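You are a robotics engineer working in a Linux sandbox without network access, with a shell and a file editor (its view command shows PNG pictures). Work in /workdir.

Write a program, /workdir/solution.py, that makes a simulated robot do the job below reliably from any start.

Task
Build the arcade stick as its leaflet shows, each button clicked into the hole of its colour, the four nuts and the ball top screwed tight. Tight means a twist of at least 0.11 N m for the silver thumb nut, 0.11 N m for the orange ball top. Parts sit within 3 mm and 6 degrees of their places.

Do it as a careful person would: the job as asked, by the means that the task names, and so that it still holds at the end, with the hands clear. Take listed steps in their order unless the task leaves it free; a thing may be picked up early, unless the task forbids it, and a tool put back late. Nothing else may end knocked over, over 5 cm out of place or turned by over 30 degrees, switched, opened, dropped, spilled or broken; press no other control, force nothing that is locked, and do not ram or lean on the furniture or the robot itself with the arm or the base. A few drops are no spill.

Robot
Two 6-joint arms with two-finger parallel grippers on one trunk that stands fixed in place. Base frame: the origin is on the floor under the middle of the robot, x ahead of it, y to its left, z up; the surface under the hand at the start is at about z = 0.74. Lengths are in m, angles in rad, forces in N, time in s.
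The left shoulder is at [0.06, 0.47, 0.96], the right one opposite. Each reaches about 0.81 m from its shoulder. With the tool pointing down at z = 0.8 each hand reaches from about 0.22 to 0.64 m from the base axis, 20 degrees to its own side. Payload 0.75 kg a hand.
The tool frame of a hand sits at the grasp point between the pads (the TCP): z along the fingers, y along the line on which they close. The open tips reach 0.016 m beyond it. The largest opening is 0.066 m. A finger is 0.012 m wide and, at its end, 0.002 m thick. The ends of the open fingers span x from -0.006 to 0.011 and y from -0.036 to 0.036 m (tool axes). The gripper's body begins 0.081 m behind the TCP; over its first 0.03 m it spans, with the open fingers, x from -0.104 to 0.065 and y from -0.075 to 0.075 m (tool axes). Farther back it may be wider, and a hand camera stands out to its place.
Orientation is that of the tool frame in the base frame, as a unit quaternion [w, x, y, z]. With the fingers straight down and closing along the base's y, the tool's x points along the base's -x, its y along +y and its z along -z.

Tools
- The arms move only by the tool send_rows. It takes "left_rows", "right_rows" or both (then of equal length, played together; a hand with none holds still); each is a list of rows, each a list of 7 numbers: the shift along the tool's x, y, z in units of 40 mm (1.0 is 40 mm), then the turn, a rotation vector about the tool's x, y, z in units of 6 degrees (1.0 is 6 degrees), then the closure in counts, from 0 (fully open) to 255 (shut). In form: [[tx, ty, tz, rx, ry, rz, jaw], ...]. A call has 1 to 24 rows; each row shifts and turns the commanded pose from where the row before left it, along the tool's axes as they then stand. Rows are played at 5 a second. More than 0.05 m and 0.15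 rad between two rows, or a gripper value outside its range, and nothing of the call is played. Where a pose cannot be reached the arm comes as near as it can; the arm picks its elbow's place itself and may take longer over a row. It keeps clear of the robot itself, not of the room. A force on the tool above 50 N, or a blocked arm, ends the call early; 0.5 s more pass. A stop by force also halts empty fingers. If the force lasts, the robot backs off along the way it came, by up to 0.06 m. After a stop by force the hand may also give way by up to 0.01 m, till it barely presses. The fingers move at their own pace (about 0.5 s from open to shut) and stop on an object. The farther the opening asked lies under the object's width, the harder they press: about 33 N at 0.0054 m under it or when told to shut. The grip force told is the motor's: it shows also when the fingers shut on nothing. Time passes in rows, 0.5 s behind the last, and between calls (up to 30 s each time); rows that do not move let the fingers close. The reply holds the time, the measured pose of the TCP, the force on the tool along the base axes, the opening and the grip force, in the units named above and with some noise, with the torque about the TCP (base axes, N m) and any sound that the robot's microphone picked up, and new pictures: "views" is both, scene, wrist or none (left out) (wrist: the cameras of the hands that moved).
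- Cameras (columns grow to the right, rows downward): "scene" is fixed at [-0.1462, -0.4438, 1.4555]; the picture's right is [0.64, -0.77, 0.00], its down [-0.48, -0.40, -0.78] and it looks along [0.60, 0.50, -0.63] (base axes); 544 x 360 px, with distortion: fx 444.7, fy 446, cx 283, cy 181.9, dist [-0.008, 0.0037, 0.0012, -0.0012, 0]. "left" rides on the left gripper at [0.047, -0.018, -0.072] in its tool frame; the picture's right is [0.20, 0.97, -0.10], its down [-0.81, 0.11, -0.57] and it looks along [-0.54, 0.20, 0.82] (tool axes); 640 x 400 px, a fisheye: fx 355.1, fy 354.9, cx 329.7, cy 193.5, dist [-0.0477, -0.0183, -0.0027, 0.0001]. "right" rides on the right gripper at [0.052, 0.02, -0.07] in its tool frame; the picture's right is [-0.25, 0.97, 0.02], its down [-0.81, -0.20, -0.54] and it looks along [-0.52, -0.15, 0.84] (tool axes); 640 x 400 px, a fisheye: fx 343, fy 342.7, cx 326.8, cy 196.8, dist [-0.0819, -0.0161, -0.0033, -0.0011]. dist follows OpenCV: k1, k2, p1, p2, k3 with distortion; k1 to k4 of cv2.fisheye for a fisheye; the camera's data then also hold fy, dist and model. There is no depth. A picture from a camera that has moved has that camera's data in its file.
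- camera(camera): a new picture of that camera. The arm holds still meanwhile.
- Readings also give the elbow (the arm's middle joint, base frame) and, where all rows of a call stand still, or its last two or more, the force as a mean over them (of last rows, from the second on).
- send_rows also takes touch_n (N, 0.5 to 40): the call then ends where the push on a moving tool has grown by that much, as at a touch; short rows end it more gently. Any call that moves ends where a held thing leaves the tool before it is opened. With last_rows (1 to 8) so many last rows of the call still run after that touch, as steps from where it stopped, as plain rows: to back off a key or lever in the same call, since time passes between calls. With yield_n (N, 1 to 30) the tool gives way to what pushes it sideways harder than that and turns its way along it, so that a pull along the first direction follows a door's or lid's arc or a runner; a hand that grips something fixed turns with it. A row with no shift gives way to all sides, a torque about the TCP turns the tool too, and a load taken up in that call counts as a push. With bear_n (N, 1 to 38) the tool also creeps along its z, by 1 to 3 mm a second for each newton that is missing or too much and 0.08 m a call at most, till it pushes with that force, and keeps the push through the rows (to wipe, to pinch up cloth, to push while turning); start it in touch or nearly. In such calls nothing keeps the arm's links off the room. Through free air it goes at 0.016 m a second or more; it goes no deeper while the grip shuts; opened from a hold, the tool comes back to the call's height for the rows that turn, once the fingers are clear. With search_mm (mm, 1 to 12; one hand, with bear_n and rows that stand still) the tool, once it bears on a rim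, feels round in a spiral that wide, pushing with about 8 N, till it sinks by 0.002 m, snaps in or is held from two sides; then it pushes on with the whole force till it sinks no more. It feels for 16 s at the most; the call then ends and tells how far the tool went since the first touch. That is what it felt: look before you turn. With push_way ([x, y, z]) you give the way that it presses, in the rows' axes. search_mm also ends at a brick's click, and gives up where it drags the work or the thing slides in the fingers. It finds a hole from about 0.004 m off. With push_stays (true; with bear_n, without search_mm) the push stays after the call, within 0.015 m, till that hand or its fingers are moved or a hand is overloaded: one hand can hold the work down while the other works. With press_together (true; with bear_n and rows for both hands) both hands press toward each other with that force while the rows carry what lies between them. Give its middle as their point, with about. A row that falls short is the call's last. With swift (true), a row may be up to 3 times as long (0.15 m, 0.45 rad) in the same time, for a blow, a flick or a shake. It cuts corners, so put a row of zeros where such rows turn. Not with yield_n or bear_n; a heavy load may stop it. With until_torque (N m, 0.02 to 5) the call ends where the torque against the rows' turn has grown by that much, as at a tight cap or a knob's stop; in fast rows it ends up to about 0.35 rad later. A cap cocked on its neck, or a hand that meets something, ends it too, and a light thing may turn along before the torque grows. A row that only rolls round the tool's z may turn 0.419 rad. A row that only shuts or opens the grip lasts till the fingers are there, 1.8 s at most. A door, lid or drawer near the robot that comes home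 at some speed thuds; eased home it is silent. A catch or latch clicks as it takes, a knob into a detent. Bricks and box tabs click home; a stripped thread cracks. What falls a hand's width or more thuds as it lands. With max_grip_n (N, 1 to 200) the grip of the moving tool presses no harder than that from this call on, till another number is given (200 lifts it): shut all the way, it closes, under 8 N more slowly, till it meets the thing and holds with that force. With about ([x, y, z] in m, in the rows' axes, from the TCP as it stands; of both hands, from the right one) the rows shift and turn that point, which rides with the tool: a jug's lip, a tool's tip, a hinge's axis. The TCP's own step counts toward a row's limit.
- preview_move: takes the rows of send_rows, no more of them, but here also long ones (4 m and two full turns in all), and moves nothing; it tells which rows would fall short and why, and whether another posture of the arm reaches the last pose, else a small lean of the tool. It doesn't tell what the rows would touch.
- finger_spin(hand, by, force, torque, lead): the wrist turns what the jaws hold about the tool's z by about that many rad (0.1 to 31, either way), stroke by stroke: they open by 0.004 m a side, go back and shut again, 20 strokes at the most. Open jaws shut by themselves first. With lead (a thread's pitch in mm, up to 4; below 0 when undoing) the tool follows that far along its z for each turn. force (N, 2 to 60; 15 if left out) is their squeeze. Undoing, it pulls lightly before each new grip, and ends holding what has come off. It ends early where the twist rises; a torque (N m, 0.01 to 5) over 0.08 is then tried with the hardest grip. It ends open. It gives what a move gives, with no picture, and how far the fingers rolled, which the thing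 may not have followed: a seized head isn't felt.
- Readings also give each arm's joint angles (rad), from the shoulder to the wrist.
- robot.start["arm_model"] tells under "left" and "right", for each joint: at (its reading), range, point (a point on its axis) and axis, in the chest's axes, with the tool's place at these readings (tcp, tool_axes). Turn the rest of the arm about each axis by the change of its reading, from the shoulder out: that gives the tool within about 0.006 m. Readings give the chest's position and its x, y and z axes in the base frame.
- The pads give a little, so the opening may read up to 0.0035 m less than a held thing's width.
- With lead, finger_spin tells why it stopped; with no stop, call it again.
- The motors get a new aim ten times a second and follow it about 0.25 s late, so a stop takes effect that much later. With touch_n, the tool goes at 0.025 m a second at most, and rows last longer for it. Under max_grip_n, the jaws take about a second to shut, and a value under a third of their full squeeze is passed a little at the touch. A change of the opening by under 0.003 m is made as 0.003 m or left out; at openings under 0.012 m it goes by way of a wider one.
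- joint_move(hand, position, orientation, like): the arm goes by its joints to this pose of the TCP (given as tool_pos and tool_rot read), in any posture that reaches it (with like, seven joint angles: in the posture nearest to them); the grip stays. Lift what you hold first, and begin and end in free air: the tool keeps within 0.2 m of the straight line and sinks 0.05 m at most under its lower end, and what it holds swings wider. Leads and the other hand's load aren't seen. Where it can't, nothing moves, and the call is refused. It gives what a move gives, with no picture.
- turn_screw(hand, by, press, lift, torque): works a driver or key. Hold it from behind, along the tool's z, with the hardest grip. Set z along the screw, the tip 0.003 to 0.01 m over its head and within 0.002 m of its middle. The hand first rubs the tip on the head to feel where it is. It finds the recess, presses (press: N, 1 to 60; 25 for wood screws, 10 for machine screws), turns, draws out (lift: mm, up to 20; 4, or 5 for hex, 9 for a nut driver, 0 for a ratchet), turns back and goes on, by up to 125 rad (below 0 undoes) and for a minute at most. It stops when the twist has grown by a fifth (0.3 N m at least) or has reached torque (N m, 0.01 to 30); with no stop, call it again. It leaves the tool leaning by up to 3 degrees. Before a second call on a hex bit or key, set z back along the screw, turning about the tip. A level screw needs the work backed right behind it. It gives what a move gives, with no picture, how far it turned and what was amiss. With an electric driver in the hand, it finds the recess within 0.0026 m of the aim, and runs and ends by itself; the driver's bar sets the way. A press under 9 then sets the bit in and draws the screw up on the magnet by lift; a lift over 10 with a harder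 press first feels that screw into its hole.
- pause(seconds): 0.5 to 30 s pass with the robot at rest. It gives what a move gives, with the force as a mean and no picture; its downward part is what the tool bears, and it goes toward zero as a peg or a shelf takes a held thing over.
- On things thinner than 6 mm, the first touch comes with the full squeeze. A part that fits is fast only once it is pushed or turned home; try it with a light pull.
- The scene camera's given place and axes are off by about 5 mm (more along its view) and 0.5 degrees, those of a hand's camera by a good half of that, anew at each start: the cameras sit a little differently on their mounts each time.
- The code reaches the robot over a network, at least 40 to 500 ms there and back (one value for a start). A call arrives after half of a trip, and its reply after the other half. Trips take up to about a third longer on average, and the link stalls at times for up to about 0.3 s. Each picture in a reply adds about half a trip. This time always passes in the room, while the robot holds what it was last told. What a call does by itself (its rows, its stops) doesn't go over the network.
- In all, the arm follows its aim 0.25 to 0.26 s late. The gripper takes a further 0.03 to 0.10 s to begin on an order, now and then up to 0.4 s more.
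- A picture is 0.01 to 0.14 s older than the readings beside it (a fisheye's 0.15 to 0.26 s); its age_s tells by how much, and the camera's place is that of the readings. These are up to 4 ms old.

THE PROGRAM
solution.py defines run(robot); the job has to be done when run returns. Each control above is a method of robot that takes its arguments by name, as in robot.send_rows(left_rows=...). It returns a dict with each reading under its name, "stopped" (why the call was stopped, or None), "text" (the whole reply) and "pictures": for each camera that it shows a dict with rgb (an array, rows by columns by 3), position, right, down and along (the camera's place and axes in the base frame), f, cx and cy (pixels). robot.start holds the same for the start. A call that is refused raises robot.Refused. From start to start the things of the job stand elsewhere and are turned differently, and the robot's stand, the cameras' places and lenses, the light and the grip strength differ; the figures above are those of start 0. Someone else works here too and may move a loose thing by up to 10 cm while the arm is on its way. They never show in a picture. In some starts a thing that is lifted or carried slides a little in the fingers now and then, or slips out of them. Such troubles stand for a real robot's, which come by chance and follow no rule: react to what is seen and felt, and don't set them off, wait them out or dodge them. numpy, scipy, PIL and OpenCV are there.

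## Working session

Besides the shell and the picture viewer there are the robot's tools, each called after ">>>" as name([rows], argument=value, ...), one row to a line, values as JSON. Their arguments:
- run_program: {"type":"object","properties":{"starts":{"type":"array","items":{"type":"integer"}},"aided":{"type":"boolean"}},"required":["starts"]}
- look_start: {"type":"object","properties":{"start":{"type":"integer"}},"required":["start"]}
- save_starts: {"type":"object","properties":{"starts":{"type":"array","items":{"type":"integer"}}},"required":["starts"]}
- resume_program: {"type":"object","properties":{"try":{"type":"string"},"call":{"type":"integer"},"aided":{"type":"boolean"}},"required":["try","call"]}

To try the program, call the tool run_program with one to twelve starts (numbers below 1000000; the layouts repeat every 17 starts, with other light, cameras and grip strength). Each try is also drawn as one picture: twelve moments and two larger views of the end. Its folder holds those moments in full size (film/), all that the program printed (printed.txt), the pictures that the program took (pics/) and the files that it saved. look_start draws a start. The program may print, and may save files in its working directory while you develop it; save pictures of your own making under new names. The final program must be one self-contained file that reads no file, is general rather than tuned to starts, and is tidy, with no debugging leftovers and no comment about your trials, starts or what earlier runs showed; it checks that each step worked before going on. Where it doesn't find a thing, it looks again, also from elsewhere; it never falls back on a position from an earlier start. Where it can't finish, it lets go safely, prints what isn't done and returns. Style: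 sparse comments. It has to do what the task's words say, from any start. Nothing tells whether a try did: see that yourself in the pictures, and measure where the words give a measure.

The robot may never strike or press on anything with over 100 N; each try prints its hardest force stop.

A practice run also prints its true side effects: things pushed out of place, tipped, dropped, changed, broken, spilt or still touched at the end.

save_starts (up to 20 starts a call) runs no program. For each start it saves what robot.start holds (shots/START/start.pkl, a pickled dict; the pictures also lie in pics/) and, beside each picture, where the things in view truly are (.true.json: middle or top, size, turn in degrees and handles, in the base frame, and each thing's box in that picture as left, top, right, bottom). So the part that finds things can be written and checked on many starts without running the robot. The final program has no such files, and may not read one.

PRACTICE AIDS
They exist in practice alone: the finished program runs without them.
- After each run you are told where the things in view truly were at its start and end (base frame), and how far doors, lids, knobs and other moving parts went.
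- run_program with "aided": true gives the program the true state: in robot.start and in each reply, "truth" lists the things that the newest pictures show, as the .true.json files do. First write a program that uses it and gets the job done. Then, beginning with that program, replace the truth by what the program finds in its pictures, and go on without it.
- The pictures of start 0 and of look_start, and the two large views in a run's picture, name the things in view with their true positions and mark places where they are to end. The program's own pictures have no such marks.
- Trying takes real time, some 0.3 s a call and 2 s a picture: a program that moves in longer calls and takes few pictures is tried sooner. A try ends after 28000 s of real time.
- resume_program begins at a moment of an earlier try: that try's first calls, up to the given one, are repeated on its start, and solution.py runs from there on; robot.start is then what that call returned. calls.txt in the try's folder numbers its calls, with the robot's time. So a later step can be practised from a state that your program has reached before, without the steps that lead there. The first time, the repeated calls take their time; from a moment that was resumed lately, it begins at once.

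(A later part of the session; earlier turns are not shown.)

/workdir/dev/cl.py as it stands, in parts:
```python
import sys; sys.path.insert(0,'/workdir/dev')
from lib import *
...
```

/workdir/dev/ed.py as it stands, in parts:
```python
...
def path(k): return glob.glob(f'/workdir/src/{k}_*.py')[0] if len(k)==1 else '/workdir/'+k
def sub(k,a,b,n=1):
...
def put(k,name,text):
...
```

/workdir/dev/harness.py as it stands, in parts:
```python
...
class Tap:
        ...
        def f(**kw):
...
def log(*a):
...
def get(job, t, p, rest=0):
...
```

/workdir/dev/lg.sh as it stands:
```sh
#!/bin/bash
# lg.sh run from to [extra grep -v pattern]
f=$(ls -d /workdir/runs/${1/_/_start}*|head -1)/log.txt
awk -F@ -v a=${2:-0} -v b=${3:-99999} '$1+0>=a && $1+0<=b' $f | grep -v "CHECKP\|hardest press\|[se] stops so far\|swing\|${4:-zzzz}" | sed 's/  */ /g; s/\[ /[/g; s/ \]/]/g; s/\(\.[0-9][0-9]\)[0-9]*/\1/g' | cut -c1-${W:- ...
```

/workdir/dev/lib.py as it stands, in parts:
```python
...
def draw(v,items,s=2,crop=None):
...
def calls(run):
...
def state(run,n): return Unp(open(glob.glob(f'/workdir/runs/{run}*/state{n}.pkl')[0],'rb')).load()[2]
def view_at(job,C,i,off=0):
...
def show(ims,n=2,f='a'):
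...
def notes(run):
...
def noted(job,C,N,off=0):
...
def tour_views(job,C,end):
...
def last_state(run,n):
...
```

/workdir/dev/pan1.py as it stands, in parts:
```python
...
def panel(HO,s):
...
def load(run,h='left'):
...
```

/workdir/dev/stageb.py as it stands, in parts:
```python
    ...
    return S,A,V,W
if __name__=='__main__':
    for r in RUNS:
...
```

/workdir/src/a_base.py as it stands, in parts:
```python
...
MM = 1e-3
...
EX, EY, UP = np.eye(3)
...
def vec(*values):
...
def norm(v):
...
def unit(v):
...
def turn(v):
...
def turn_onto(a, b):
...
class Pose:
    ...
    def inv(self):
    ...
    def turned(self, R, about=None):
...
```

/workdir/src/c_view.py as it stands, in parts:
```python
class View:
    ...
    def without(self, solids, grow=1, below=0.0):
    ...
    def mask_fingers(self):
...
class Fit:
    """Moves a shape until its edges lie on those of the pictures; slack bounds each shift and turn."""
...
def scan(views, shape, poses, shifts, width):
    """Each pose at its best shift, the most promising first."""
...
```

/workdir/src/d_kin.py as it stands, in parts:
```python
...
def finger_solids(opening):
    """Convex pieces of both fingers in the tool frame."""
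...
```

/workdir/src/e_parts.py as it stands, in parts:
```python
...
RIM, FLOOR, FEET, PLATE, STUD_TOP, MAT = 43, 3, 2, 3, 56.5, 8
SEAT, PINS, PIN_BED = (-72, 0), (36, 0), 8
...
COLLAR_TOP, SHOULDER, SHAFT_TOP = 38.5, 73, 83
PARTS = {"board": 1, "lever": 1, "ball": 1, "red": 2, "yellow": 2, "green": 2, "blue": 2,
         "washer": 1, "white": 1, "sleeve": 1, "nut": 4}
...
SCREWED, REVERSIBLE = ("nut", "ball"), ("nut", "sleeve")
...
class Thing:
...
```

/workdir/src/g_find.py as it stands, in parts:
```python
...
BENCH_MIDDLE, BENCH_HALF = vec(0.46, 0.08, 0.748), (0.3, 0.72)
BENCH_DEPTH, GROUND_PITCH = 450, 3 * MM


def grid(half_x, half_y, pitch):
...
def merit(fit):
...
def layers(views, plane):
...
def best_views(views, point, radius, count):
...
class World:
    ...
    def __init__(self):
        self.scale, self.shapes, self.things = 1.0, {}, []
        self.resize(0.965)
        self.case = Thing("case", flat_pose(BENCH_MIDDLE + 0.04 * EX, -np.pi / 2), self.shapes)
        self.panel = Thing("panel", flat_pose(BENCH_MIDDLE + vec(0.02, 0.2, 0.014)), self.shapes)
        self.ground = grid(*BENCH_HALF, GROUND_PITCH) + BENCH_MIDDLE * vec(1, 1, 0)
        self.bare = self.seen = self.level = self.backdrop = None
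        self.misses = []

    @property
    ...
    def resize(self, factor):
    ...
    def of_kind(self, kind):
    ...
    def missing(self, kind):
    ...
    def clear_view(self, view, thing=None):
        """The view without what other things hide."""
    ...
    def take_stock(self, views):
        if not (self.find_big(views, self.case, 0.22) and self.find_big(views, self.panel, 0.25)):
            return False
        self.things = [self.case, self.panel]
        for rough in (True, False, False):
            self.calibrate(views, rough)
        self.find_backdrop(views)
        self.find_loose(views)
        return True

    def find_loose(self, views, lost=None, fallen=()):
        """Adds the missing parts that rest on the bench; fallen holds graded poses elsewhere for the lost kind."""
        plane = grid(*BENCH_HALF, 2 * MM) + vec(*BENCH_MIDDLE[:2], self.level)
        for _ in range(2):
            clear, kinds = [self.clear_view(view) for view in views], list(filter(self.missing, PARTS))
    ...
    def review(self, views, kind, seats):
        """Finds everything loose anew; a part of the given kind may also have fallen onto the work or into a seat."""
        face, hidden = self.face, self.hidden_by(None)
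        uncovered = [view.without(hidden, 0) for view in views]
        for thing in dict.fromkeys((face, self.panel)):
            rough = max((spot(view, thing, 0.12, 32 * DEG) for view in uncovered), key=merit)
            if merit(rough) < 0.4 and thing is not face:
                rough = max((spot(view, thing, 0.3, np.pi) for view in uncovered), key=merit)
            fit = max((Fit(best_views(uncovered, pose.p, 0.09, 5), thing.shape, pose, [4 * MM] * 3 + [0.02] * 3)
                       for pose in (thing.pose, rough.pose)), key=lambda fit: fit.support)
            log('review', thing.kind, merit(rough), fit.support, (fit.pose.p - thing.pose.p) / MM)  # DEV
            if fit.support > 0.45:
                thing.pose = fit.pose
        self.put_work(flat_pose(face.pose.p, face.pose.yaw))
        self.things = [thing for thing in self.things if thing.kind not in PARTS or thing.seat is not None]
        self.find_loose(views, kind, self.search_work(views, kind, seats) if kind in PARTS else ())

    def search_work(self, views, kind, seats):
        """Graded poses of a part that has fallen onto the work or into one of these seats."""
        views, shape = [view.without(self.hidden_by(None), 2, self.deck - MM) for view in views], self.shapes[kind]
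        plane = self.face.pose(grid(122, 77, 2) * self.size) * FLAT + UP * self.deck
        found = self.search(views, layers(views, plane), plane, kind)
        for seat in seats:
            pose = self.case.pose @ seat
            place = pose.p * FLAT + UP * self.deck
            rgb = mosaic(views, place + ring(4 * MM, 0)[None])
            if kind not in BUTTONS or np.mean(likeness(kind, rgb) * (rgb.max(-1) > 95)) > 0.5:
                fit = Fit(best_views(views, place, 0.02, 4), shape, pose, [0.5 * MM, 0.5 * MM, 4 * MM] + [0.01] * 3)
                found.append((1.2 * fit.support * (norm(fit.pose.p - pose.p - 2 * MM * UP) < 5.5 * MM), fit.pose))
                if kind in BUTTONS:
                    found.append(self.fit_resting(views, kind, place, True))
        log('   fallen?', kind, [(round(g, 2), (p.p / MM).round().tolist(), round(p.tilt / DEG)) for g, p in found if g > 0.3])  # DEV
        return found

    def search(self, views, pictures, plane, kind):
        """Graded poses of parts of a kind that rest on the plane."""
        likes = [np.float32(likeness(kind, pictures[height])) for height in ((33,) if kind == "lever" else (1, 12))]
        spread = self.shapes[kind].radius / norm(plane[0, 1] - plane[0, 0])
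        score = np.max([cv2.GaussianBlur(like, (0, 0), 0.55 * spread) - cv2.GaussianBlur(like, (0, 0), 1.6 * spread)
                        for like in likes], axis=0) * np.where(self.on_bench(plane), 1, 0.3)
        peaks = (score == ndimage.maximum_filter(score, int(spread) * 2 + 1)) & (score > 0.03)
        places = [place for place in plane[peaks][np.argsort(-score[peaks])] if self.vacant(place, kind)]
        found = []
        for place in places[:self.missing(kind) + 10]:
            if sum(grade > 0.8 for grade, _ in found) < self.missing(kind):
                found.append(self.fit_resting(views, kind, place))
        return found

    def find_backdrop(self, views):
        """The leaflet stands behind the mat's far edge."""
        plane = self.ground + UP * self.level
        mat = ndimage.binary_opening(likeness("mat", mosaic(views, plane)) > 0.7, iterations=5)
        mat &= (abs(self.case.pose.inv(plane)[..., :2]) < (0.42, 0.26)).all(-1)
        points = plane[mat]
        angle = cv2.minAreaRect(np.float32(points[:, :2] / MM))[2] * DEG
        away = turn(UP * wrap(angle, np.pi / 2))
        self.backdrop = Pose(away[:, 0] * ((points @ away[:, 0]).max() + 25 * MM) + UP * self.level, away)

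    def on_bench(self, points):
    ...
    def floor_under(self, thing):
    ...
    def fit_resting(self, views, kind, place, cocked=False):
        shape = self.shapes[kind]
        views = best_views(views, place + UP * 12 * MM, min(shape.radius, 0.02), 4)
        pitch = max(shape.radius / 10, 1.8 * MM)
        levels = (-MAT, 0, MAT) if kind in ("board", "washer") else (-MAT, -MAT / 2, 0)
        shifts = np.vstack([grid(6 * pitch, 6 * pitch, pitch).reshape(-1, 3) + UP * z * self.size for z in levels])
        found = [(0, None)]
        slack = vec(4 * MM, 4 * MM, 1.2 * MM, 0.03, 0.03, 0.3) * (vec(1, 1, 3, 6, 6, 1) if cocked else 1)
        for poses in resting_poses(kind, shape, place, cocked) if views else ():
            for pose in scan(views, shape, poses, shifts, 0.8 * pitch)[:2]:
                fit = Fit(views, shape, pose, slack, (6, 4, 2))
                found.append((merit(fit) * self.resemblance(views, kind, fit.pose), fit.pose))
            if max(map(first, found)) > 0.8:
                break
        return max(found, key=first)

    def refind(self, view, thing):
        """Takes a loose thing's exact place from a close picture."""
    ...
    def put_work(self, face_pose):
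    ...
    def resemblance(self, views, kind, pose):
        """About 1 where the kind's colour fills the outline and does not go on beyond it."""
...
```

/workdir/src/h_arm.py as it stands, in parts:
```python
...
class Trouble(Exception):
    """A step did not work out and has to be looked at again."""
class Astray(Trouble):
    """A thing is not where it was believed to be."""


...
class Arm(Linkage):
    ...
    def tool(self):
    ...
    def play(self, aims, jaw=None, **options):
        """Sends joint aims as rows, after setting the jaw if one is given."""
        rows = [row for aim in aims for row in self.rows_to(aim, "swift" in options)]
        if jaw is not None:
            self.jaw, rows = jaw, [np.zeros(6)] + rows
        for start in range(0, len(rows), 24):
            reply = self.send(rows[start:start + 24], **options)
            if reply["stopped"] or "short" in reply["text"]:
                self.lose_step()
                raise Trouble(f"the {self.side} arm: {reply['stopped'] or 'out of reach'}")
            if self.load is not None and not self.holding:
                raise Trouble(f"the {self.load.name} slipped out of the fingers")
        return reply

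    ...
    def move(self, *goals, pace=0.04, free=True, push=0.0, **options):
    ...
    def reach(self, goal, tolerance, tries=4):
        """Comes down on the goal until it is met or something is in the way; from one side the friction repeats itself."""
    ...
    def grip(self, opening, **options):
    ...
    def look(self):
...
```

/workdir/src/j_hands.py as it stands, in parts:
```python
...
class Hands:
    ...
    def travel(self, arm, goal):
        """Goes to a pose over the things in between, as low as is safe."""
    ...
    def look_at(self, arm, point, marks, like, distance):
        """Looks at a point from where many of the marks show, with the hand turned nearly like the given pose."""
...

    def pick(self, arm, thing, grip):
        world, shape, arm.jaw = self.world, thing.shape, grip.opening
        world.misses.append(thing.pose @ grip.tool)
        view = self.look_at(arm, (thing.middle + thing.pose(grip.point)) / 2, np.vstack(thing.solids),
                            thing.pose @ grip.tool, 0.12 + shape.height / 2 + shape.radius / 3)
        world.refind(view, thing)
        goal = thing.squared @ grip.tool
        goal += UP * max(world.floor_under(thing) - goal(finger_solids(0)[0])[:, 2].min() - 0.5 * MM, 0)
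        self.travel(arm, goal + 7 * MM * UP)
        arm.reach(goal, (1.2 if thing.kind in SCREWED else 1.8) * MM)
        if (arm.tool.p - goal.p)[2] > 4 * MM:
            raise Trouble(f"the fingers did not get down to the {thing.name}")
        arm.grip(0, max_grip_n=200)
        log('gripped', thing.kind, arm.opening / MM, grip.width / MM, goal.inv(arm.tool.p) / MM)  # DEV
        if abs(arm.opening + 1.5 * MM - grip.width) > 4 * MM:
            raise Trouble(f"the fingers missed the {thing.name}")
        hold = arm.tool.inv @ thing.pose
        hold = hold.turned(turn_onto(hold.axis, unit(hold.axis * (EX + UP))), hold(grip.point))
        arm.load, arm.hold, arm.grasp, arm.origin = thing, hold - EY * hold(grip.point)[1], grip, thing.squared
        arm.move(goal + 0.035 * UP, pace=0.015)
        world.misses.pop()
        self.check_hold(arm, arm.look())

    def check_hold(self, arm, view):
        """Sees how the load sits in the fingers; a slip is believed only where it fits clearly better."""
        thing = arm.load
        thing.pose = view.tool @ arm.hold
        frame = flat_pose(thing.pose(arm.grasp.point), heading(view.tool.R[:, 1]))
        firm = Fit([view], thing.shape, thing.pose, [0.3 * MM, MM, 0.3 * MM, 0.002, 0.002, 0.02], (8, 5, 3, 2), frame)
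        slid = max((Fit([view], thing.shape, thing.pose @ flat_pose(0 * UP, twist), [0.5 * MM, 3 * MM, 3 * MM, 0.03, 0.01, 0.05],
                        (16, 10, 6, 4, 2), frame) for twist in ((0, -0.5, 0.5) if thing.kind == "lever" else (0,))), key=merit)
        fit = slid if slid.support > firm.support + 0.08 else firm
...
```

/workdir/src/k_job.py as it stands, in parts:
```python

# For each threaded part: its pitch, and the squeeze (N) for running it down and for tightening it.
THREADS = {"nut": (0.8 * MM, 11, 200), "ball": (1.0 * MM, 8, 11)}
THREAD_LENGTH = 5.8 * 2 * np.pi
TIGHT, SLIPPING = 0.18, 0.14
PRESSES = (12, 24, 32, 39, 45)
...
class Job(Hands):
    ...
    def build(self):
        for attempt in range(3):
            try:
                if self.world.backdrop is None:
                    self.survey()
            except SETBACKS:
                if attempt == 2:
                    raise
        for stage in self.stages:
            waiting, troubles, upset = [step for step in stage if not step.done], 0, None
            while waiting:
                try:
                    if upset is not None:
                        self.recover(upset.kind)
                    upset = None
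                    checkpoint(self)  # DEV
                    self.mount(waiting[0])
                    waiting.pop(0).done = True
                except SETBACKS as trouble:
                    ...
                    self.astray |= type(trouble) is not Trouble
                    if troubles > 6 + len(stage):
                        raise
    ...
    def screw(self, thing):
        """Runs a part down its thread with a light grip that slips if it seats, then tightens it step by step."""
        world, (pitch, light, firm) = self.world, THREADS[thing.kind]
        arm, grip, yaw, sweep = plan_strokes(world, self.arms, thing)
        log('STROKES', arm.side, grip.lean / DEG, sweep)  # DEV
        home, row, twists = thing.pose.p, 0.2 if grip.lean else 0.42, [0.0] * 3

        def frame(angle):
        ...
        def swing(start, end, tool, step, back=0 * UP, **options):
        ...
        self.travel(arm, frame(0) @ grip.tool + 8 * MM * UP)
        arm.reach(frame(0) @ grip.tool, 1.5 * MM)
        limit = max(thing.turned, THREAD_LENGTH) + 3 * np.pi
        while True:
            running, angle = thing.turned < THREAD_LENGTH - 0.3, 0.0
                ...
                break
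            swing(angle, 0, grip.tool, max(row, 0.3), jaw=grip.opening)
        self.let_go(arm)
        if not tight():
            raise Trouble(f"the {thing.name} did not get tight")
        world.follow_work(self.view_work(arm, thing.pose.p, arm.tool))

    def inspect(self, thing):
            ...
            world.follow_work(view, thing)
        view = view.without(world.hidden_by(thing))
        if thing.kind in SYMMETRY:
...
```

View /workdir/v/a.png

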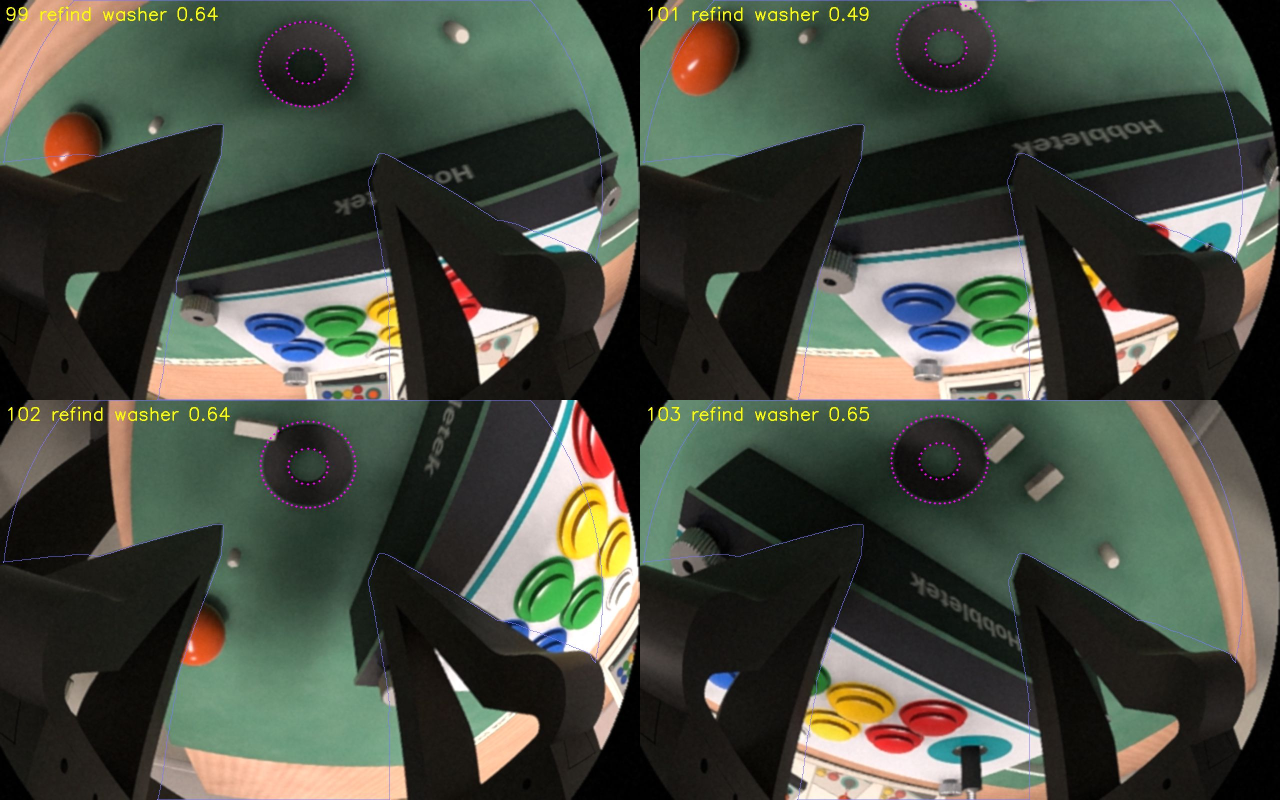

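```bash
cd /workdir && cp -r src /tmp/src_037 && cat > /tmp/e1.py <<'EOF'
import sys; sys.path.insert(0,'/workdir/dev')
from ed import *
# ball
sub('k','''# For each threaded part: its pitch, and the squeeze (N) for running it down and for tightening it.
THREADS = {"nut": (0.8 * MM, 11, 200), "ball": (1.0 * MM, 8, 11)}
THREAD_LENGTH = 5.8 * 2 * np.pi
''','''# For each threaded part: its pitch, its free turns, and the squeeze (N) for running it down and for tightening it.
THREADS = {"nut": (0.8 * MM, 5.8, 11, 200), "ball": (1.0 * MM, 6.2, 10, 19)}
''')
sub('k','world, (pitch, light, firm) = self.world, THREADS[thing.kind]','world, (pitch, turns, light, firm) = self.world, THREADS[thing.kind]')
sub('k','home, row, twists = thing.pose.p, 0.2 if grip.lean else 0.42, [0.0] * 3','home, length, row, twists = thing.pose.p, turns * 2 * np.pi, 0.2 if grip.lean else 0.42, [0.0] * 3')
sub('k','THREAD_LENGTH','length',0)
sub('k','''        arm.reach(frame(0) @ grip.tool, 1.5 * MM)
        limit = max(thing.turned, length) + 3 * np.pi
''','''        arm.reach(frame(0) @ grip.tool, 1.5 * MM)
        limit = max(thing.turned, length) + 4 * np.pi
''')
sub('k','''            swing(angle, 0, grip.tool, max(row, 0.3), jaw=grip.opening)
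''','''            swing(angle, 0, grip.tool, max(row, 0.3), jaw=grip.opening)
            log('  back', (frame(0) @ grip.tool).inv(arm.tool.p) / MM)  # DEV
            if norm(arm.tool.p - (frame(0) @ grip.tool).p) > 3.5 * MM:
                arm.reach(frame(0) @ grip.tool, 2.5 * MM, 2)
''')
sub('k','if troubles > 6 + len(stage):','if troubles > 9 + len(stage):')
# stops
sub('h','''                raise Trouble(f"the {self.side} arm: {reply['stopped'] or 'out of reach'}")
''','''                bumped = reply["stopped"] and "left the tool" not in reply["stopped"]
                raise (Astray if bumped else Trouble)(f"the {self.side} arm: {reply['stopped'] or 'out of reach'}")
''')
sub('h','"""A thing is not where it was believed to be."""','"""Things may not be where they were believed to be."""')
put('j','pick','''
    def pick(self, arm, thing, grip):
        world, shape, arm.jaw = self.world, thing.shape, grip.opening
        world.misses.append(thing.pose @ grip.tool)
        view = self.look_at(arm, (thing.middle + thing.pose(grip.point)) / 2, np.vstack(thing.solids),
                            thing.pose @ grip.tool, 0.12 + shape.height / 2 + shape.radius / 3)
        world.refind(view, thing)
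        goal = thing.squared @ grip.tool
        sunk = world.floor_under(thing) - goal(finger_solids(0)[0])[:, 2].min()
        goal += UP * max(sunk, 0)
        self.travel(arm, goal + 7 * MM * UP)
        arm.reach(goal, (1.2 if thing.kind in SCREWED else 1.8) * MM)
        if (arm.tool.p - goal.p)[2] > 4 * MM:
            raise Astray(f"the fingers did not get down to the {thing.name}")
        if sunk > 0:
            arm.move(goal - MM * UP, pace=0.004, free=False, push=2)
        arm.grip(0, max_grip_n=200)
        log('gripped', thing.kind, arm.opening / MM, grip.width / MM, goal.inv(arm.tool.p) / MM)  # DEV
        if abs(arm.opening + 1.5 * MM - grip.width) > 4 * MM:
            raise Astray(f"the fingers missed the {thing.name}")
        hold = arm.tool.inv @ thing.pose
        hold = hold.turned(turn_onto(hold.axis, unit(hold.axis * (EX + UP))), hold(grip.point))
        arm.move(goal + 0.018 * UP, pace=0.01, free=False)
        log('   rose', (arm.tool.p - goal.p) / MM)  # DEV
        if (arm.tool.p - goal.p)[2] < 4 * MM:
            raise Astray(f"the {thing.name} did not come up")
        arm.load, arm.hold, arm.grasp, arm.origin = thing, hold - EY * hold(grip.point)[1], grip, thing.squared
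        arm.move(goal + 0.035 * UP, pace=0.015)
        world.misses.pop()
        self.check_hold(arm, arm.look())
''')
sub('g','''        self.find_loose(views)
        return True
''','''        self.find_loose(views)
        self.first_views, self.first_places = views, [(thing.kind, thing.middle) for thing in self.things]
        # The washer lies across two blocks, which fingers that close from the sides would catch with it.
        self.misses = [Pose(thing.pose.p, self.backdrop.R @ turn(UP * yaw)) for thing in self.of_kind("washer")
                       for yaw in (-0.5, 0.5)]
        return True
''')
sub('g','''        self.misses = []
''','''        self.misses, self.first_views, self.first_places = [], [], []
''')
sub('g','''            if sum(grade > 0.8 for grade, _ in found) < self.missing(kind):
                found.append(self.fit_resting(views, kind, place))
        return found
''','''            if sum(grade > 0.8 for grade, _ in found) < self.missing(kind):
                grade, pose = self.fit_resting(views, kind, place)
                found.append((grade - 0.5 * self.lookalike(kind, pose) if grade > 0.45 else 0, pose))
        return found

    def lookalike(self, kind, pose):
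        """How well something that lay there from the start, and was not such a part, passes for one."""
        shape = self.shapes[kind]
        views = best_views(self.first_views, pose(shape.middle), min(shape.radius, 0.02), 4)
        if not views or any(other == kind and norm(place - pose(shape.middle)) < 0.025 for other, place in self.first_places):
            return 0
        fit = Fit(views, shape, pose, RESTING_SLACK, (6, 4, 2))
        return merit(fit) * self.resemblance(views, kind, fit.pose)
''')
sub('g','slack = vec(4 * MM, 4 * MM, 1.2 * MM, 0.03, 0.03, 0.3) * (','slack = RESTING_SLACK * (')
sub('g','''BENCH_DEPTH, GROUND_PITCH = 450, 3 * MM
''','''BENCH_DEPTH, GROUND_PITCH = 450, 3 * MM
RESTING_SLACK = vec(4 * MM, 4 * MM, 1.2 * MM, 0.03, 0.03, 0.3)
''')
put('g','hidden_by','''
    def hidden_by(self, thing=None, kind=None):
        """What stands out from the work's face, of the seated parts that may hide this thing or one of this kind."""
        others = [other for other in self.things if other.seat is not None and other not in (thing, self.face)
                  and (kind, other.kind) != ("sleeve", "lever")]
        return [np.maximum(solid, (-1, -1, self.deck)) for other in others for solid in other.solids
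                if solid[:, 2].max() > self.deck]
''')
sub('g','self.face, self.hidden_by(None)','self.face, self.hidden_by()')
sub('g','view.without(self.hidden_by(None), 2, self.deck - MM)','view.without(self.hidden_by(kind=kind), 2, self.deck - MM)')
sub('k','view.without(world.hidden_by(thing))','view.without(world.hidden_by(thing, thing.kind))')
EOF
python3 /tmp/e1.py; cat dev/ins.py; cat dev/work.py; grep -h "inspect sleeve\|inspect washer" runs/03[4-7]*/log.txt | cut -c1-100; W=200 dev/lg.sh 037_130 790 970 " at \|rej" | grep -v review | head -40
```

```text
import sys,re,glob
for a in sys.argv[1:]:
    out=''
    for l in open(glob.glob('/workdir/runs/'+a.replace('_','_start')+'*')[0]+'/log.txt'):
        w=l.split()
        num=lambda i=0:','.join(f'{float(x):.1f}' for x in re.findall(r'\[([^\]]*)\]',l)[i].replace(',',' ').split())
        if len(w)<2: continue
        if w[1]=='LEG' and w[5]=='True': out+=f'\n{w[0]} {w[2]} {w[3][0]}{w[4]}'; last=None
        elif w[1]=='at':
            s=num()
            if s!=last: out+=' '+s
            last=s
        elif len(w)>2 and w[2]=='work': out+=f' W{w[1]}({num()})'
    print(out)
from lib import *
for run in sys.argv[1:]:
    run=run.replace('_','_start'); C=calls(run); N=notes(run); sts=sorted(int(f.split('state')[1][:-4]) for f in glob.glob(f'/workdir/runs/{run}*/state*.pkl'))
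    for k,n in N.items():
        if n[2]!='work' or n[3]!='panel' or k>112: continue
        job=state(run,max(s for s in sts if s<n[1])); W=job.world; W.resize(1)
        v,kind,p0,p1=noted(job,C,n); v.mask_fingers(); W.put_work(p0)
        load=Thing(N[k-1][3],Pose(*N[k-1][5]),W.shapes) if N[k-1][2]=='hold' else None
        import lib; lib.note=lambda tag,view,thing,fit:print(k,view.arm.side[0],load and load.kind,f'{fit.support:.2f}/{fit.share:.2f}',fit.pose.p/MM,round(fit.pose.yaw/DEG,2),'old',p1.p/MM,round(p1.yaw/DEG,2),fit.doubt[:3]/MM)
        W.follow_work(v,load)
774@1432    #93 inspect sleeve 0.79/0.38 [-0.2   0.05 -0.66] [0.1 0.  0. ]
797@1471    #99 inspect washer 0.73/0.78 [ 1.57  2.45 -0.41] [ 0.1  0.  -0. ]
703@1438    #83 inspect sleeve 0.79/0.56 [-0.21 -0.19  1.13] [ 0. -0.  0.]
721@1471    #89 inspect washer 0.95/0.64 [0.58 0.78 0.55] [-0.1 -0.   0. ]
794@1626    #102 inspect sleeve 0.31/0.44 [ 0.05 -0.05  1.61] [-0.1 -0.1  0. ]
770@1616    #92 inspect sleeve 0.88/0.54 [-0.11 -0.1   1.75] [-0.   0.1 -0. ]
787@1643    #98 inspect washer 0.96/0.70 [ 0.11 -0.22  1.46] [ 0. -0.  0.]
865@1917    #98 inspect sleeve 0.59/0.48 [-0.01  0.72  0.91] [-0.1  0.2 -0. ]
794@1626 #101 work panel 0.74/0.20 [0.03 -0.08 0.04] [0. -0. 0.1]
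794@1626 #102 inspect sleeve 0.31/0.44 [0.05 -0.05 1.61] [-0.1 -0.1 0.]
794@1626 SETBACK the sleeve does not sit in its place
840@1709 fallen? sleeve [(np.float64(0.51), [405.0, 175.0, 786.0], 89), (np.float64(0.34), [371.0, 368.0, 787.0], 91), (np.float64(0.51), [403.0, 193.0, 785.0], 87)]
840@1709 looked around [('sleeve', [635.0, -464.0, 747.0], 89)] 20
840@1709 LEG sleeve right -46 False [634.59 -463.77 746.96] [340. 2. 742.3] 6.94
842@1719 #103 refind sleeve 0.52/1.00 [2.79 5.56 -0.26] [1.3 15. -6.4] 0.52
845@1725 gripped sleeve 9.6 12.02 [0.26 -0.13 1.32]
847@1726 #104 hold sleeve 0.20/0.40 [0.89 0.13 -0.55] [0. 0. 2.8] 0.19 0.19
849@1731 #105 hold sleeve 0.20/0.43 [-0.23 0.12 -0.01] [-0. -0. -0.] 0.20 0.19
849@1731 bare 1.0 1.0
853@1738 LEG sleeve left 0 True [331.13 11.53 742.3] [448.8 334.55 802.46] 0.31
856@1748 #106 refind sleeve 0.12/1.00 [-2.22 4.08 0.05] [0.5 -0.3 1.] 0.12
856@1748 SETBACK the sleeve is not where it was
902@1831 fallen? sleeve [(np.float64(0.37), [399.0, 286.0, 786.0], 90), (np.float64(0.38), [402.0, 239.0, 785.0], 90), (np.float64(0.37), [403.0, 204.0, 788.0], 92)]
902@1831 looked around [('sleeve', [340.0, 7.0, 747.0], 90)] 20
902@1831 LEG sleeve right -46 False [318.58 27.49 747.02] [397. 53. 742.3] 7.13
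905@1844 #107 refind sleeve 0.44/1.00 [-3.95 -1.02 0.15] [1.5 2.5 0.9] 0.43
908@1850 gripped sleeve 9.9 12.02 [-1.44 -0.98 -0.3]
910@1851 #108 hold sleeve 0.37/0.45 [2.31 -3.43 1.69] [-3.3 -3.2 -0.5] 0.21 0.37
912@1855 #109 hold sleeve 0.42/0.52 [-0.01 -0.26 -0.74] [-0.7 -5. 2.2] 0.30 0.41
912@1855 bare 1.0 1.0
916@1864 LEG sleeve left 0 True [402.42 54.19 742.3] [449.22 335.22 802.55] 0.32
920@1878 #110 refind sleeve 0.07/1.00 [-9.92 -3.16 0.04] [0.2 0. 0.4] 0.07
920@1878 SETBACK the sleeve is not where it was
966@1961 fallen? sleeve [(np.float64(0.62), [369.0, 321.0, 786.0], 90), (np.float64(0.35), [397.0, 351.0, 786.0], 90), (np.float64(0.58), [398.0, 322.0, 786.0], 90), (np.float64(0.32), [374.0, 313.0, 
966@1961 looked around [('sleeve', [525.0, 362.0, 749.0], 91)] 20
966@1961 SETBACK there is no way to bring the sleeve to its place
```

```bash
cd /workdir && export OMP_NUM_THREADS=1; cat >> dev/lib.py <<'EOF'
def first_state(run):
    n=min(int(f.split('state')[1][:-4]) for f in glob.glob(f'/workdir/runs/{run}*/state*.pkl')); job=state(run,n); job.world.resize(1); return n,job
def with_first(job,run,C):
    n,j0=first_state(run); W=job.world
    W.first_views=[view_at(j0,C,i) for i in range(n+1) if C[i][0]=='camera']; W.first_places=[(t.kind,t.middle) for t in j0.world.things]; return job
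EOF
cat > dev/t1.py <<'EOF'
from lib import *
run='037_start130'; C=calls(run); N=notes(run)
job=with_first(last_state(run,840),run,C); W=job.world
print([(t.kind,t.seat is not None) for t in W.things if t.kind in('sleeve','washer','ball')])
v,kind,p0,p1=noted(job,C,N[102]); v.mask_fingers(); th=Thing('sleeve',p0,W.shapes)
def insp(v,th):
    view=v.without(W.hidden_by(th,'sleeve'))
    pose = scan([view], th.shape, [th.pose], np.arange(12)[:, None] * MM * UP, MM)[0]
    fit = max((Fit([view], th.shape, start, [0.2 * MM, 0.2 * MM, 3 * MM] + [0.005] * 3, (5, 3, 2)) for start in (th.pose, pose)), key=merit)
    print('insp',round(fit.support,2),round(fit.share,2),(fit.pose.p-th.pose.p)/MM, W.resemblance([view],'sleeve',fit.pose)); return draw(view,[(th.shape,fit.pose)],3,(th.middle,70))
ims=[insp(v,th)]
for k in (60,66,72,78,84,90,96):
    for j in range(k,k+4):
        if N[j][2]=='work':
            v,kind,p0,p1=noted(job,C,N[j]); v.mask_fingers(); old=W.panel.pose; W.put_work(p1); t=Thing('sleeve',W.case.pose@Pose(vec(*SEAT,FLOOR+COLLAR_TOP)*W.size),W.shapes); ims.append(insp(v,t)); W.put_work(old); break
show(ims,4)
t=time.time(); W.review(tour_views(job,C,840),'sleeve',[Pose(vec(*SEAT,FLOOR+COLLAR_TOP)*W.size)]); print(time.time()-t,[(t.kind,t.pose.p/MM,round(t.merit,2)) for t in W.things if t.seat is None and t.kind in PARTS])
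EOF
cd dev; python3 t1.py; for k in board lever panel nut red yellow green blue white sleeve washer ball; do echo $k refind $(grep -h "refind $k" ../runs/03[3-7]*/log.txt | awk '{print $NF}' | sort -n | head -6) hold $(grep -h "hold $k" ../runs/03[3-7]*/log.txt | awk '{print $5}' | sort -n | head -6); done
```

```text
[('ball', False), ('washer', False), ('sleeve', False)]
insp 0.5 1.0 [0.01 0.09 2.12] 1.2
insp 0.0 0.0 [0. 0. 0.] 0.0
insp 0.0 0.0 [0. 0. 0.] 0.0
insp 0.0 0.0 [0. 0. 0.] 0.0
insp 0.0 0.0 [0. 0. 0.] 0.0
insp 0.13 1.0 [ 0.07 -0.06 -1.52] 0.0005379012674865327
review panel 0.44066319537599963 0.7463525497929434 [-0.12 -0.08  0.16]
   fallen? sleeve [(np.float64(0.52), [449.0, 335.0, 783.0], 1), (np.float64(0.39), [405.0, 175.0, 786.0], 89), (np.float64(0.46), [403.0, 193.0, 786.0], 87), (np.float64(0.56), [449.0, 335.0, 781.0], 0)]
   rej sleeve 0.56 [449. 335. 781.]
   rej sleeve 0.56 [ 634. -464.  747.]
   rej sleeve 0.52 [449. 335. 783.]
   rej sleeve 0.46 [403. 193. 786.]
5.743768215179443 [('ball', array([344.1 , 143.59, 741.26]), np.float64(0.82)), ('washer', array([326.07, 227.43, 749.11]), np.float64(0.7)), ('sleeve', array([ 634.59, -463.77,  746.96]), np.float64(0.57))]
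board refind 0.798 0.811 0.835 0.843 0.85 0.862 hold 0.67/0.83 0.68/0.83 0.69/0.79 0.72/0.80 0.74/0.83 0.76/0.77
lever refind 0.098 0.593 0.745 0.752 0.791 0.813 hold 0.60/0.77 0.60/0.79 0.61/0.71 0.61/0.71 0.65/0.93 0.66/0.79
panel refind 0.839 0.872 0.888 0.89 0.892 0.908 hold 0.11/0.58 0.65/0.48 0.72/0.52 0.73/0.49 0.75/0.45 0.75/0.45
nut refind 0.4 0.451 0.503 0.526 0.602 0.629 hold 0.38/0.70 0.41/0.66 0.43/0.71 0.44/0.68 0.45/0.70 0.48/0.68
red refind 0.052 0.236 0.665 0.676 0.749 0.756 hold 0.48/0.81 0.51/0.76 0.51/0.77 0.60/0.79 0.62/0.79 0.63/0.83
yellow refind 0.0 0.067 0.644 0.698 0.701 0.729 hold 0.49/0.79 0.55/0.83 0.57/0.81 0.58/0.83 0.59/0.81 0.60/0.77
green refind 0.0 0.387 0.413 0.464 0.5 0.585 hold 0.42/0.83 0.47/0.83 0.51/0.81 0.52/0.83 0.52/0.83 0.54/0.82
blue refind 0.0 0.577 0.691 0.74 0.757 0.758 hold 0.45/0.83 0.48/0.80 0.51/0.81 0.52/0.82 0.53/0.85 0.54/0.83
white refind 0.446 0.558 0.569 0.594 0.684 0.747 hold 0.39/0.78 0.41/0.80 0.43/0.82 0.49/0.73 0.53/0.77 0.53/0.88
sleeve refind 0.07 0.122 0.436 0.525 0.559 0.563 hold 0.18/0.47 0.20/0.40 0.20/0.43 0.26/0.61 0.28/0.52 0.31/0.58
washer refind 0.463 0.488 0.554 0.595 0.636 0.638 hold 0.59/0.82 0.75/0.81 0.80/0.81 0.81/0.80 0.81/0.82 0.83/0.79
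ball refind 0.625 0.749 0.757 0.763 0.77 0.77 hold 0.65/0.70 0.72/0.72 0.72/0.72 0.75/0.72 0.76/0.72 0.77/0.68
```

View /workdir/v/a.png

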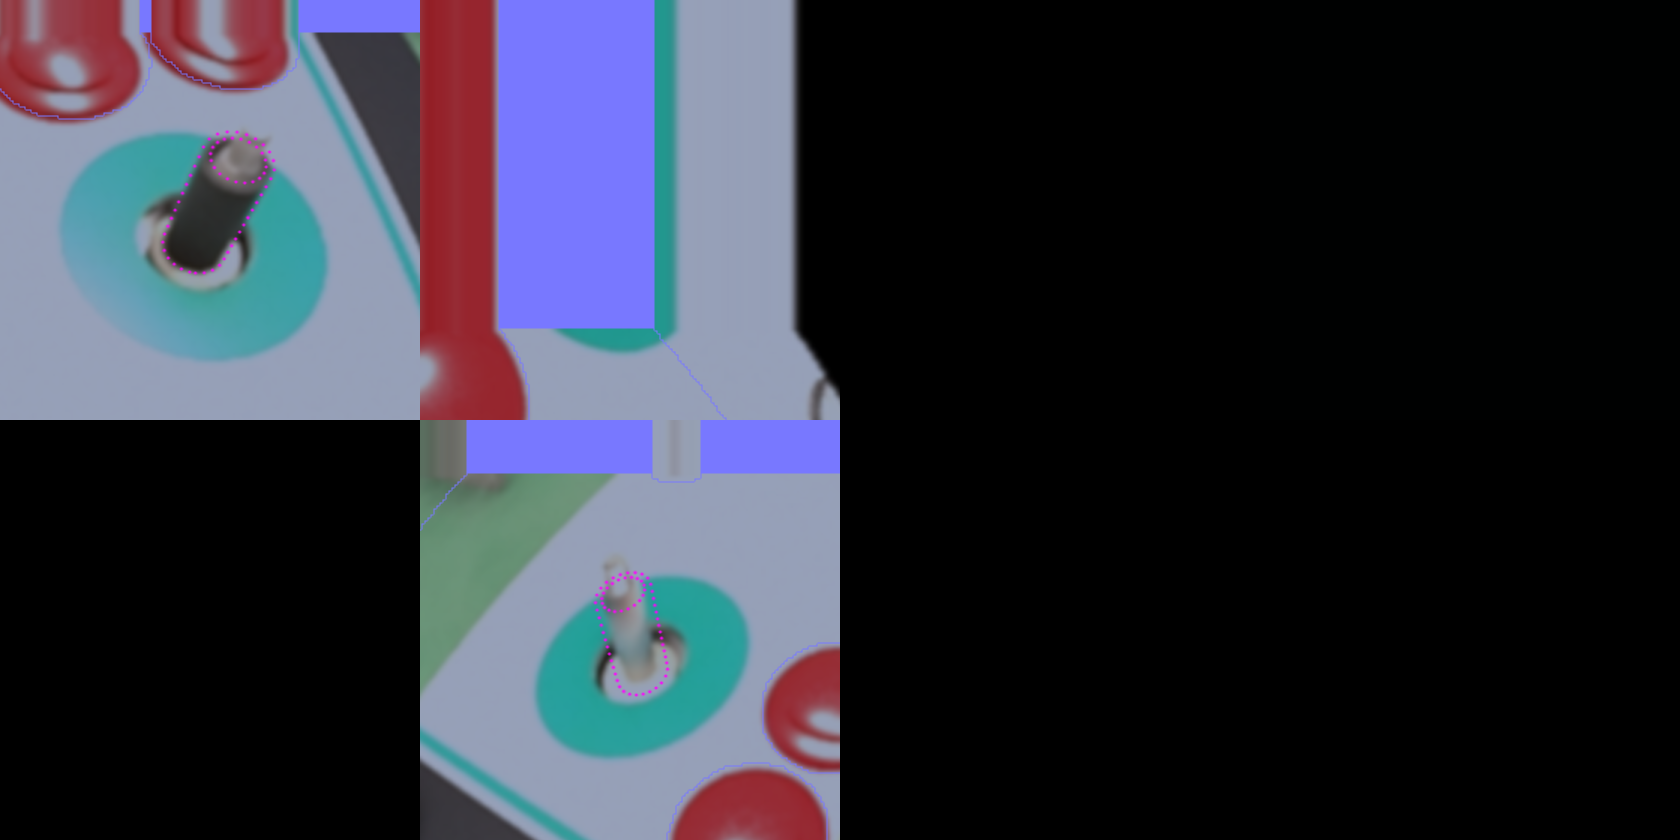

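```bash
cd /workdir/dev && export OMP_NUM_THREADS=1; cat > t2.py <<'EOF'
from lib import *
run='037_start130'; C=calls(run); N=notes(run)
job=with_first(last_state(run,840),run,C); W=job.world
V=tour_views(job,C,840); place=vec(.634,-.464,W.level); sh=W.shapes['sleeve']
g,p=W.fit_resting(V,'sleeve',place); print(g,p.p,W.lookalike('sleeve',p),W.fit_resting(W.first_views,'sleeve',place)[0],W.on_bench(p.p),W.backdrop.inv(p.p))
show([draw(v,[(sh,p)],3,(p.p,50)) for vs in (V,W.first_views) for v in (best_views(vs,p.p,.006,4)*4)[:4]],4)
print([(k,(q/MM).round().tolist()) for k,q in W.first_places])
EOF
python3 t2.py
```

```text
0.5429013713474384 [ 0.64 -0.47  0.75] 0 0.681251763385208 True [-0.1  -0.54  0.  ]
[('case', [458.0, 268.0, 764.0]), ('panel', [399.0, 509.0, 757.0]), ('board', [570.0, -11.0, 756.0]), ('lever', [595.0, 82.0, 781.0]), ('ball', [345.0, 144.0, 758.0]), ('red', [400.0, 54.0, 756.0]), ('red', [279.0, -56.0, 750.0]), ('yellow', [475.0, -33.0, 757.0]), ('yellow', [331.0, 302.0, 756.0]), ('green', [387.0, -117.0, 752.0]), ('green', [501.0, -107.0, 753.0]), ('blue', [638.0, -101.0, 752.0]), ('blue', [294.0, 96.0, 755.0]), ('washer', [326.0, 228.0, 750.0]), ('white', [272.0, 9.0, 749.0]), ('sleeve', [633.0, -452.0, 745.0]), ('nut', [338.0, 347.0, 749.0]), ('nut', [298.0, 203.0, 749.0]), ('nut', [312.0, 378.0, 749.0]), ('nut', [274.0, 375.0, 748.0])]
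```

View /workdir/v/a.png

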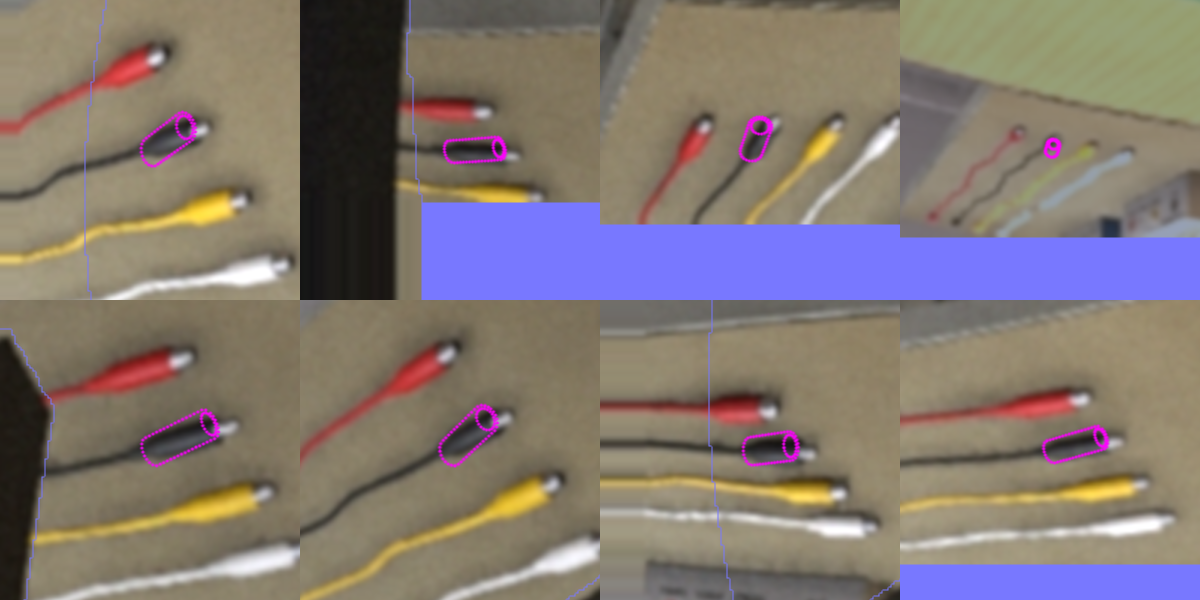

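```bash
cd /workdir/dev && export OMP_NUM_THREADS=1; cat plan0.py | head -30; ls ../runs | tr '\n' ' '; python3 - <<'EOF'
import json,glob,numpy as np,pickle
for s in range(17):
    T={}
    for f in glob.glob(f'/workdir/shots/{s}/pics/*.true.json'):
        d=json.load(open(f)); d=d if isinstance(d,list) else d.get('things',d)
        for t in d: T[(t['name'],tuple(t['centre']))]=t
    if s==0: print({k[0] for k in T})
    c=[t for t in T.values() if 'case' in t['name']][0]
    P=[(round(np.linalg.norm(np.array(t['centre'][:2])-c['centre'][:2]),2),t['name'],t.get('tilt')) for t in T.values()]
    print(s,c['centre'],sorted(P)[-4:],[(p[1],p[2]) for p in P if p[2] and p[2]>5])
EOF
```

```text
from lib import *
for n in sys.argv[1:]:
    
    if '_' in n: J=last_state(n.replace('_','_start'),50); W,arms=J.world,J.arms; n=n.split('_')[1]
    else: S,A,V,W=pickle.load(open(f'/tmp/b{n}.pkl','rb')); arms=list(A.values())
    t0=time.time(); out=[]
    W.resize(1); W.misses=[]
    top=RIM+PLATE
    steps=[('board',(*PINS,PIN_BED),0),('lever',(*SEAT,FLOOR),0),('panel',(0,0,RIM),0)]+[('nut',(*s,top),4.5) for s in STUDS[::-1]]+[(c,(*p,top-20.3),12) for c,p in HOLES]+[('sleeve',(*SEAT,FLOOR+COLLAR_TOP),20),('washer',(*SEAT,top),8),('ball',(*SEAT,FLOOR+SHOULDER),5)]
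    for k,p,rest in steps:
        seat=Pose(vec(*p)*W.size); goal=W.case.pose@seat; t=[t for t in W.of_kind(k) if t.seat is None][0]; s=k[:3]+('_' if t.pose.tilt>.5 else ':')
        for i in range(3):
            l=plan_leg(W,arms,t,goal+rest*W.size*UP)
            if not np.isfinite(l.cost): s+='XXXXXXXX'; break
            s+=f'{l.arm.side[0]}{l.grip.lean/DEG:.0f}{chr(42)*int(l.grip.cost==2)}({l.cost:.0f})'; t.pose=l.end
            if l.final: break
        t.pose=goal; t.seat=seat
        if k in SCREWED:
            try: a,g,y,sw=plan_strokes(W,arms,t); s+=f'[{a.side[0]}{g.lean/DEG:.0f} {sw:.1f}]'
            except Trouble: s+='[XX]'
        if 'X' in s or '_' in s or k in('board','lever','panel') or l.cost>4.5 or k in SCREWED and sw<2: out.append(s)
    print(int(n)%17,' '.join(out),round(time.time()-t0),flush=True)
002_start0 003_start0 004_start0 005_start0 006_start0 008_start102 008_start103 008_start104 008_start105 009_start106 009_start107 009_start108 009_start109 009_start110 009_start111 009_start112 009_start113 009_start114 009_start115 009_start117 009_start118 010_start0 011_start0 012_start0 012_start103 013_start104 013_start114 014_start104 015_start104 016_start104 016_start114 017_start114 018_start104 018_start114 019_start104 020_start104 020_start114 021_start114 022_start104 022_start114 023_start114 024_start114 025_start114 026_start114 027_start114 028_start114 029_start114 030_start114 031_start114 032_start114 033_start114 034_start119 034_start121 035_start119 036_start116 036_start128 037_start120 037_start130 037_start135 037_start145 {'lever unit', 'blue arcade button', 'shaft sleeve', 'green arcade button', 'control panel', 'yellow arcade button', 'red arcade button', 'encoder board', 'silver thumb nut', 'dust washer'}Traceback (most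 recent call last):
  File "<stdin>", line 8, in <module>
IndexError: list index out of range
```

```bash
cd /workdir/dev && export OMP_NUM_THREADS=1; ls /tmp/b1*.pkl | wc -l; cat > sv.py <<'EOF'
"margins of true parts over lookalikes in all surveys"
from lib import *
import lib
def load(n):
    if '_' in n:
        run=n.replace('_','_start'); C=calls(run); k,J=first_state(run); with_first(J,run,C); return J.world,J.world.first_views
    S,A,V,W=pickle.load(open(f'/tmp/b{n}.pkl','rb')); W.resize(1)
    for v in V: v.floor=0.
    return W,V
if __name__=='__main__':
  for n in sys.argv[1:]:
    W,V=load(n); W.first_views,W.first_places=[],[]; W.things=W.things[:2]; lib.log=lambda *a:None
    W.find_loose(V); out=[]
    plane=grid(*BENCH_HALF,2*MM)+vec(*BENCH_MIDDLE[:2],W.level); clear=[W.clear_view(v) for v in V]; P=layers(clear,plane)
    rel=lambda p:'%d,%d'%tuple((W.backdrop.R.T@(p-W.case.pose.p))[:2]*100)
    R=np.array([W.backdrop.R.T@(t.middle-W.case.pose.p) for t in W.things[2:]])
    for kind in PARTS:
        PARTS[kind]+=1; g,p=max(W.search(clear,P,plane,kind)+[(0,None)],key=first); PARTS[kind]-=1
        t=min(W.of_kind(kind),key=lambda t:t.merit)
        if t.merit-g<.3 or t.merit<.62 or W.missing(kind) or t.toppled: out.append(f"{kind}{'_'*int(t.toppled)}{'!'*W.missing(kind)} {t.merit:.2f}@{rel(t.middle)}"+(f" vs {g:.2f}{'_'*int(p.tilt>.5)}@{rel(p.p)}" if g else ''))
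    print(n,'L%d'%(int(n[-3:])%17),(R.min(0)[:2]*100).round(),(R.max(0)[:2]*100).round(),[t.kind for t in W.things if t.toppled],' | '.join(out),flush=True)
EOF
(timeout 560 python3 sv.py 102 103 104 105 106 107 108 109 034_119 034_121 036_116 036_128 > /tmp/p1 2>&1 &  timeout 560 python3 sv.py 110 111 112 113 114 115 117 118 037_120 037_130 037_135 037_145 > /tmp/p2 2>&1; wait); cat /tmp/p1 /tmp/p2
```

```text
16
Traceback (most recent call last):
  File "/workdir/dev/sv.py", line 13, in <module>
    W.find_loose(V); out=[]
    ~~~~~~~~~~~~^^^
  File "/workdir/dev/../src/g_find.py", line 250, in find_loose
    pictures = layers(clear, plane) if kinds else None
               ~~~~~~^^^^^^^^^^^^^^
  File "/workdir/dev/../src/g_find.py", line 104, in layers
    return {height: mosaic(views, plane + UP * height * MM) for height in (1, 12, 33)}
                    ~~~~~~^^^^^^^^^^^^^^^^^^^^^^^^^^^^^^^^^
  File "/workdir/dev/../src/g_find.py", line 96, in mosaic
    rgb, free = view.sample(plane)
                ~~~~~~~~~~~^^^^^^^
  File "/workdir/dev/../src/c_view.py", line 56, in sample
    return self.pixels(self.project(points))
           ~~~~~~~~~~~^^^^^^^^^^^^^^^^^^^^^^
  File "/workdir/dev/../src/c_view.py", line 60, in pixels
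    return (cv2.remap(self.rgb, uv, None, cv2.INTER_LINEAR, borderMode=cv2.BORDER_REPLICATE),
            ~~~~~~~~~^^^^^^^^^^^^^^^^^^^^^^^^^^^^^^^^^^^^^^^^^^^^^^^^^^^^^^^^^^^^^^^^^^^^^^^
cv2.error: OpenCV(4.12.0) /io/opencv/modules/imgproc/src/imgwarp.cpp:1807: error: (-215:Assertion failed) ifunc != 0 in function 'remap'

Traceback (most recent call last):
  File "/workdir/dev/sv.py", line 13, in <module>
    W.find_loose(V); out=[]
    ~~~~~~~~~~~~^^^
  File "/workdir/dev/../src/g_find.py", line 250, in find_loose
    pictures = layers(clear, plane) if kinds else None
               ~~~~~~^^^^^^^^^^^^^^
  File "/workdir/dev/../src/g_find.py", line 104, in layers
    return {height: mosaic(views, plane + UP * height * MM) for height in (1, 12, 33)}
                    ~~~~~~^^^^^^^^^^^^^^^^^^^^^^^^^^^^^^^^^
  File "/workdir/dev/../src/g_find.py", line 96, in mosaic
    rgb, free = view.sample(plane)
                ~~~~~~~~~~~^^^^^^^
  File "/workdir/dev/../src/c_view.py", line 56, in sample
    return self.pixels(self.project(points))
           ~~~~~~~~~~~^^^^^^^^^^^^^^^^^^^^^^
  File "/workdir/dev/../src/c_view.py", line 60, in pixels
    return (cv2.remap(self.rgb, uv, None, cv2.INTER_LINEAR, borderMode=cv2.BORDER_REPLICATE),
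            ~~~~~~~~~^^^^^^^^^^^^^^^^^^^^^^^^^^^^^^^^^^^^^^^^^^^^^^^^^^^^^^^^^^^^^^^^^^^^^^^
cv2.error: OpenCV(4.12.0) /io/opencv/modules/imgproc/src/imgwarp.cpp:1807: error: (-215:Assertion failed) ifunc != 0 in function 'remap'
```

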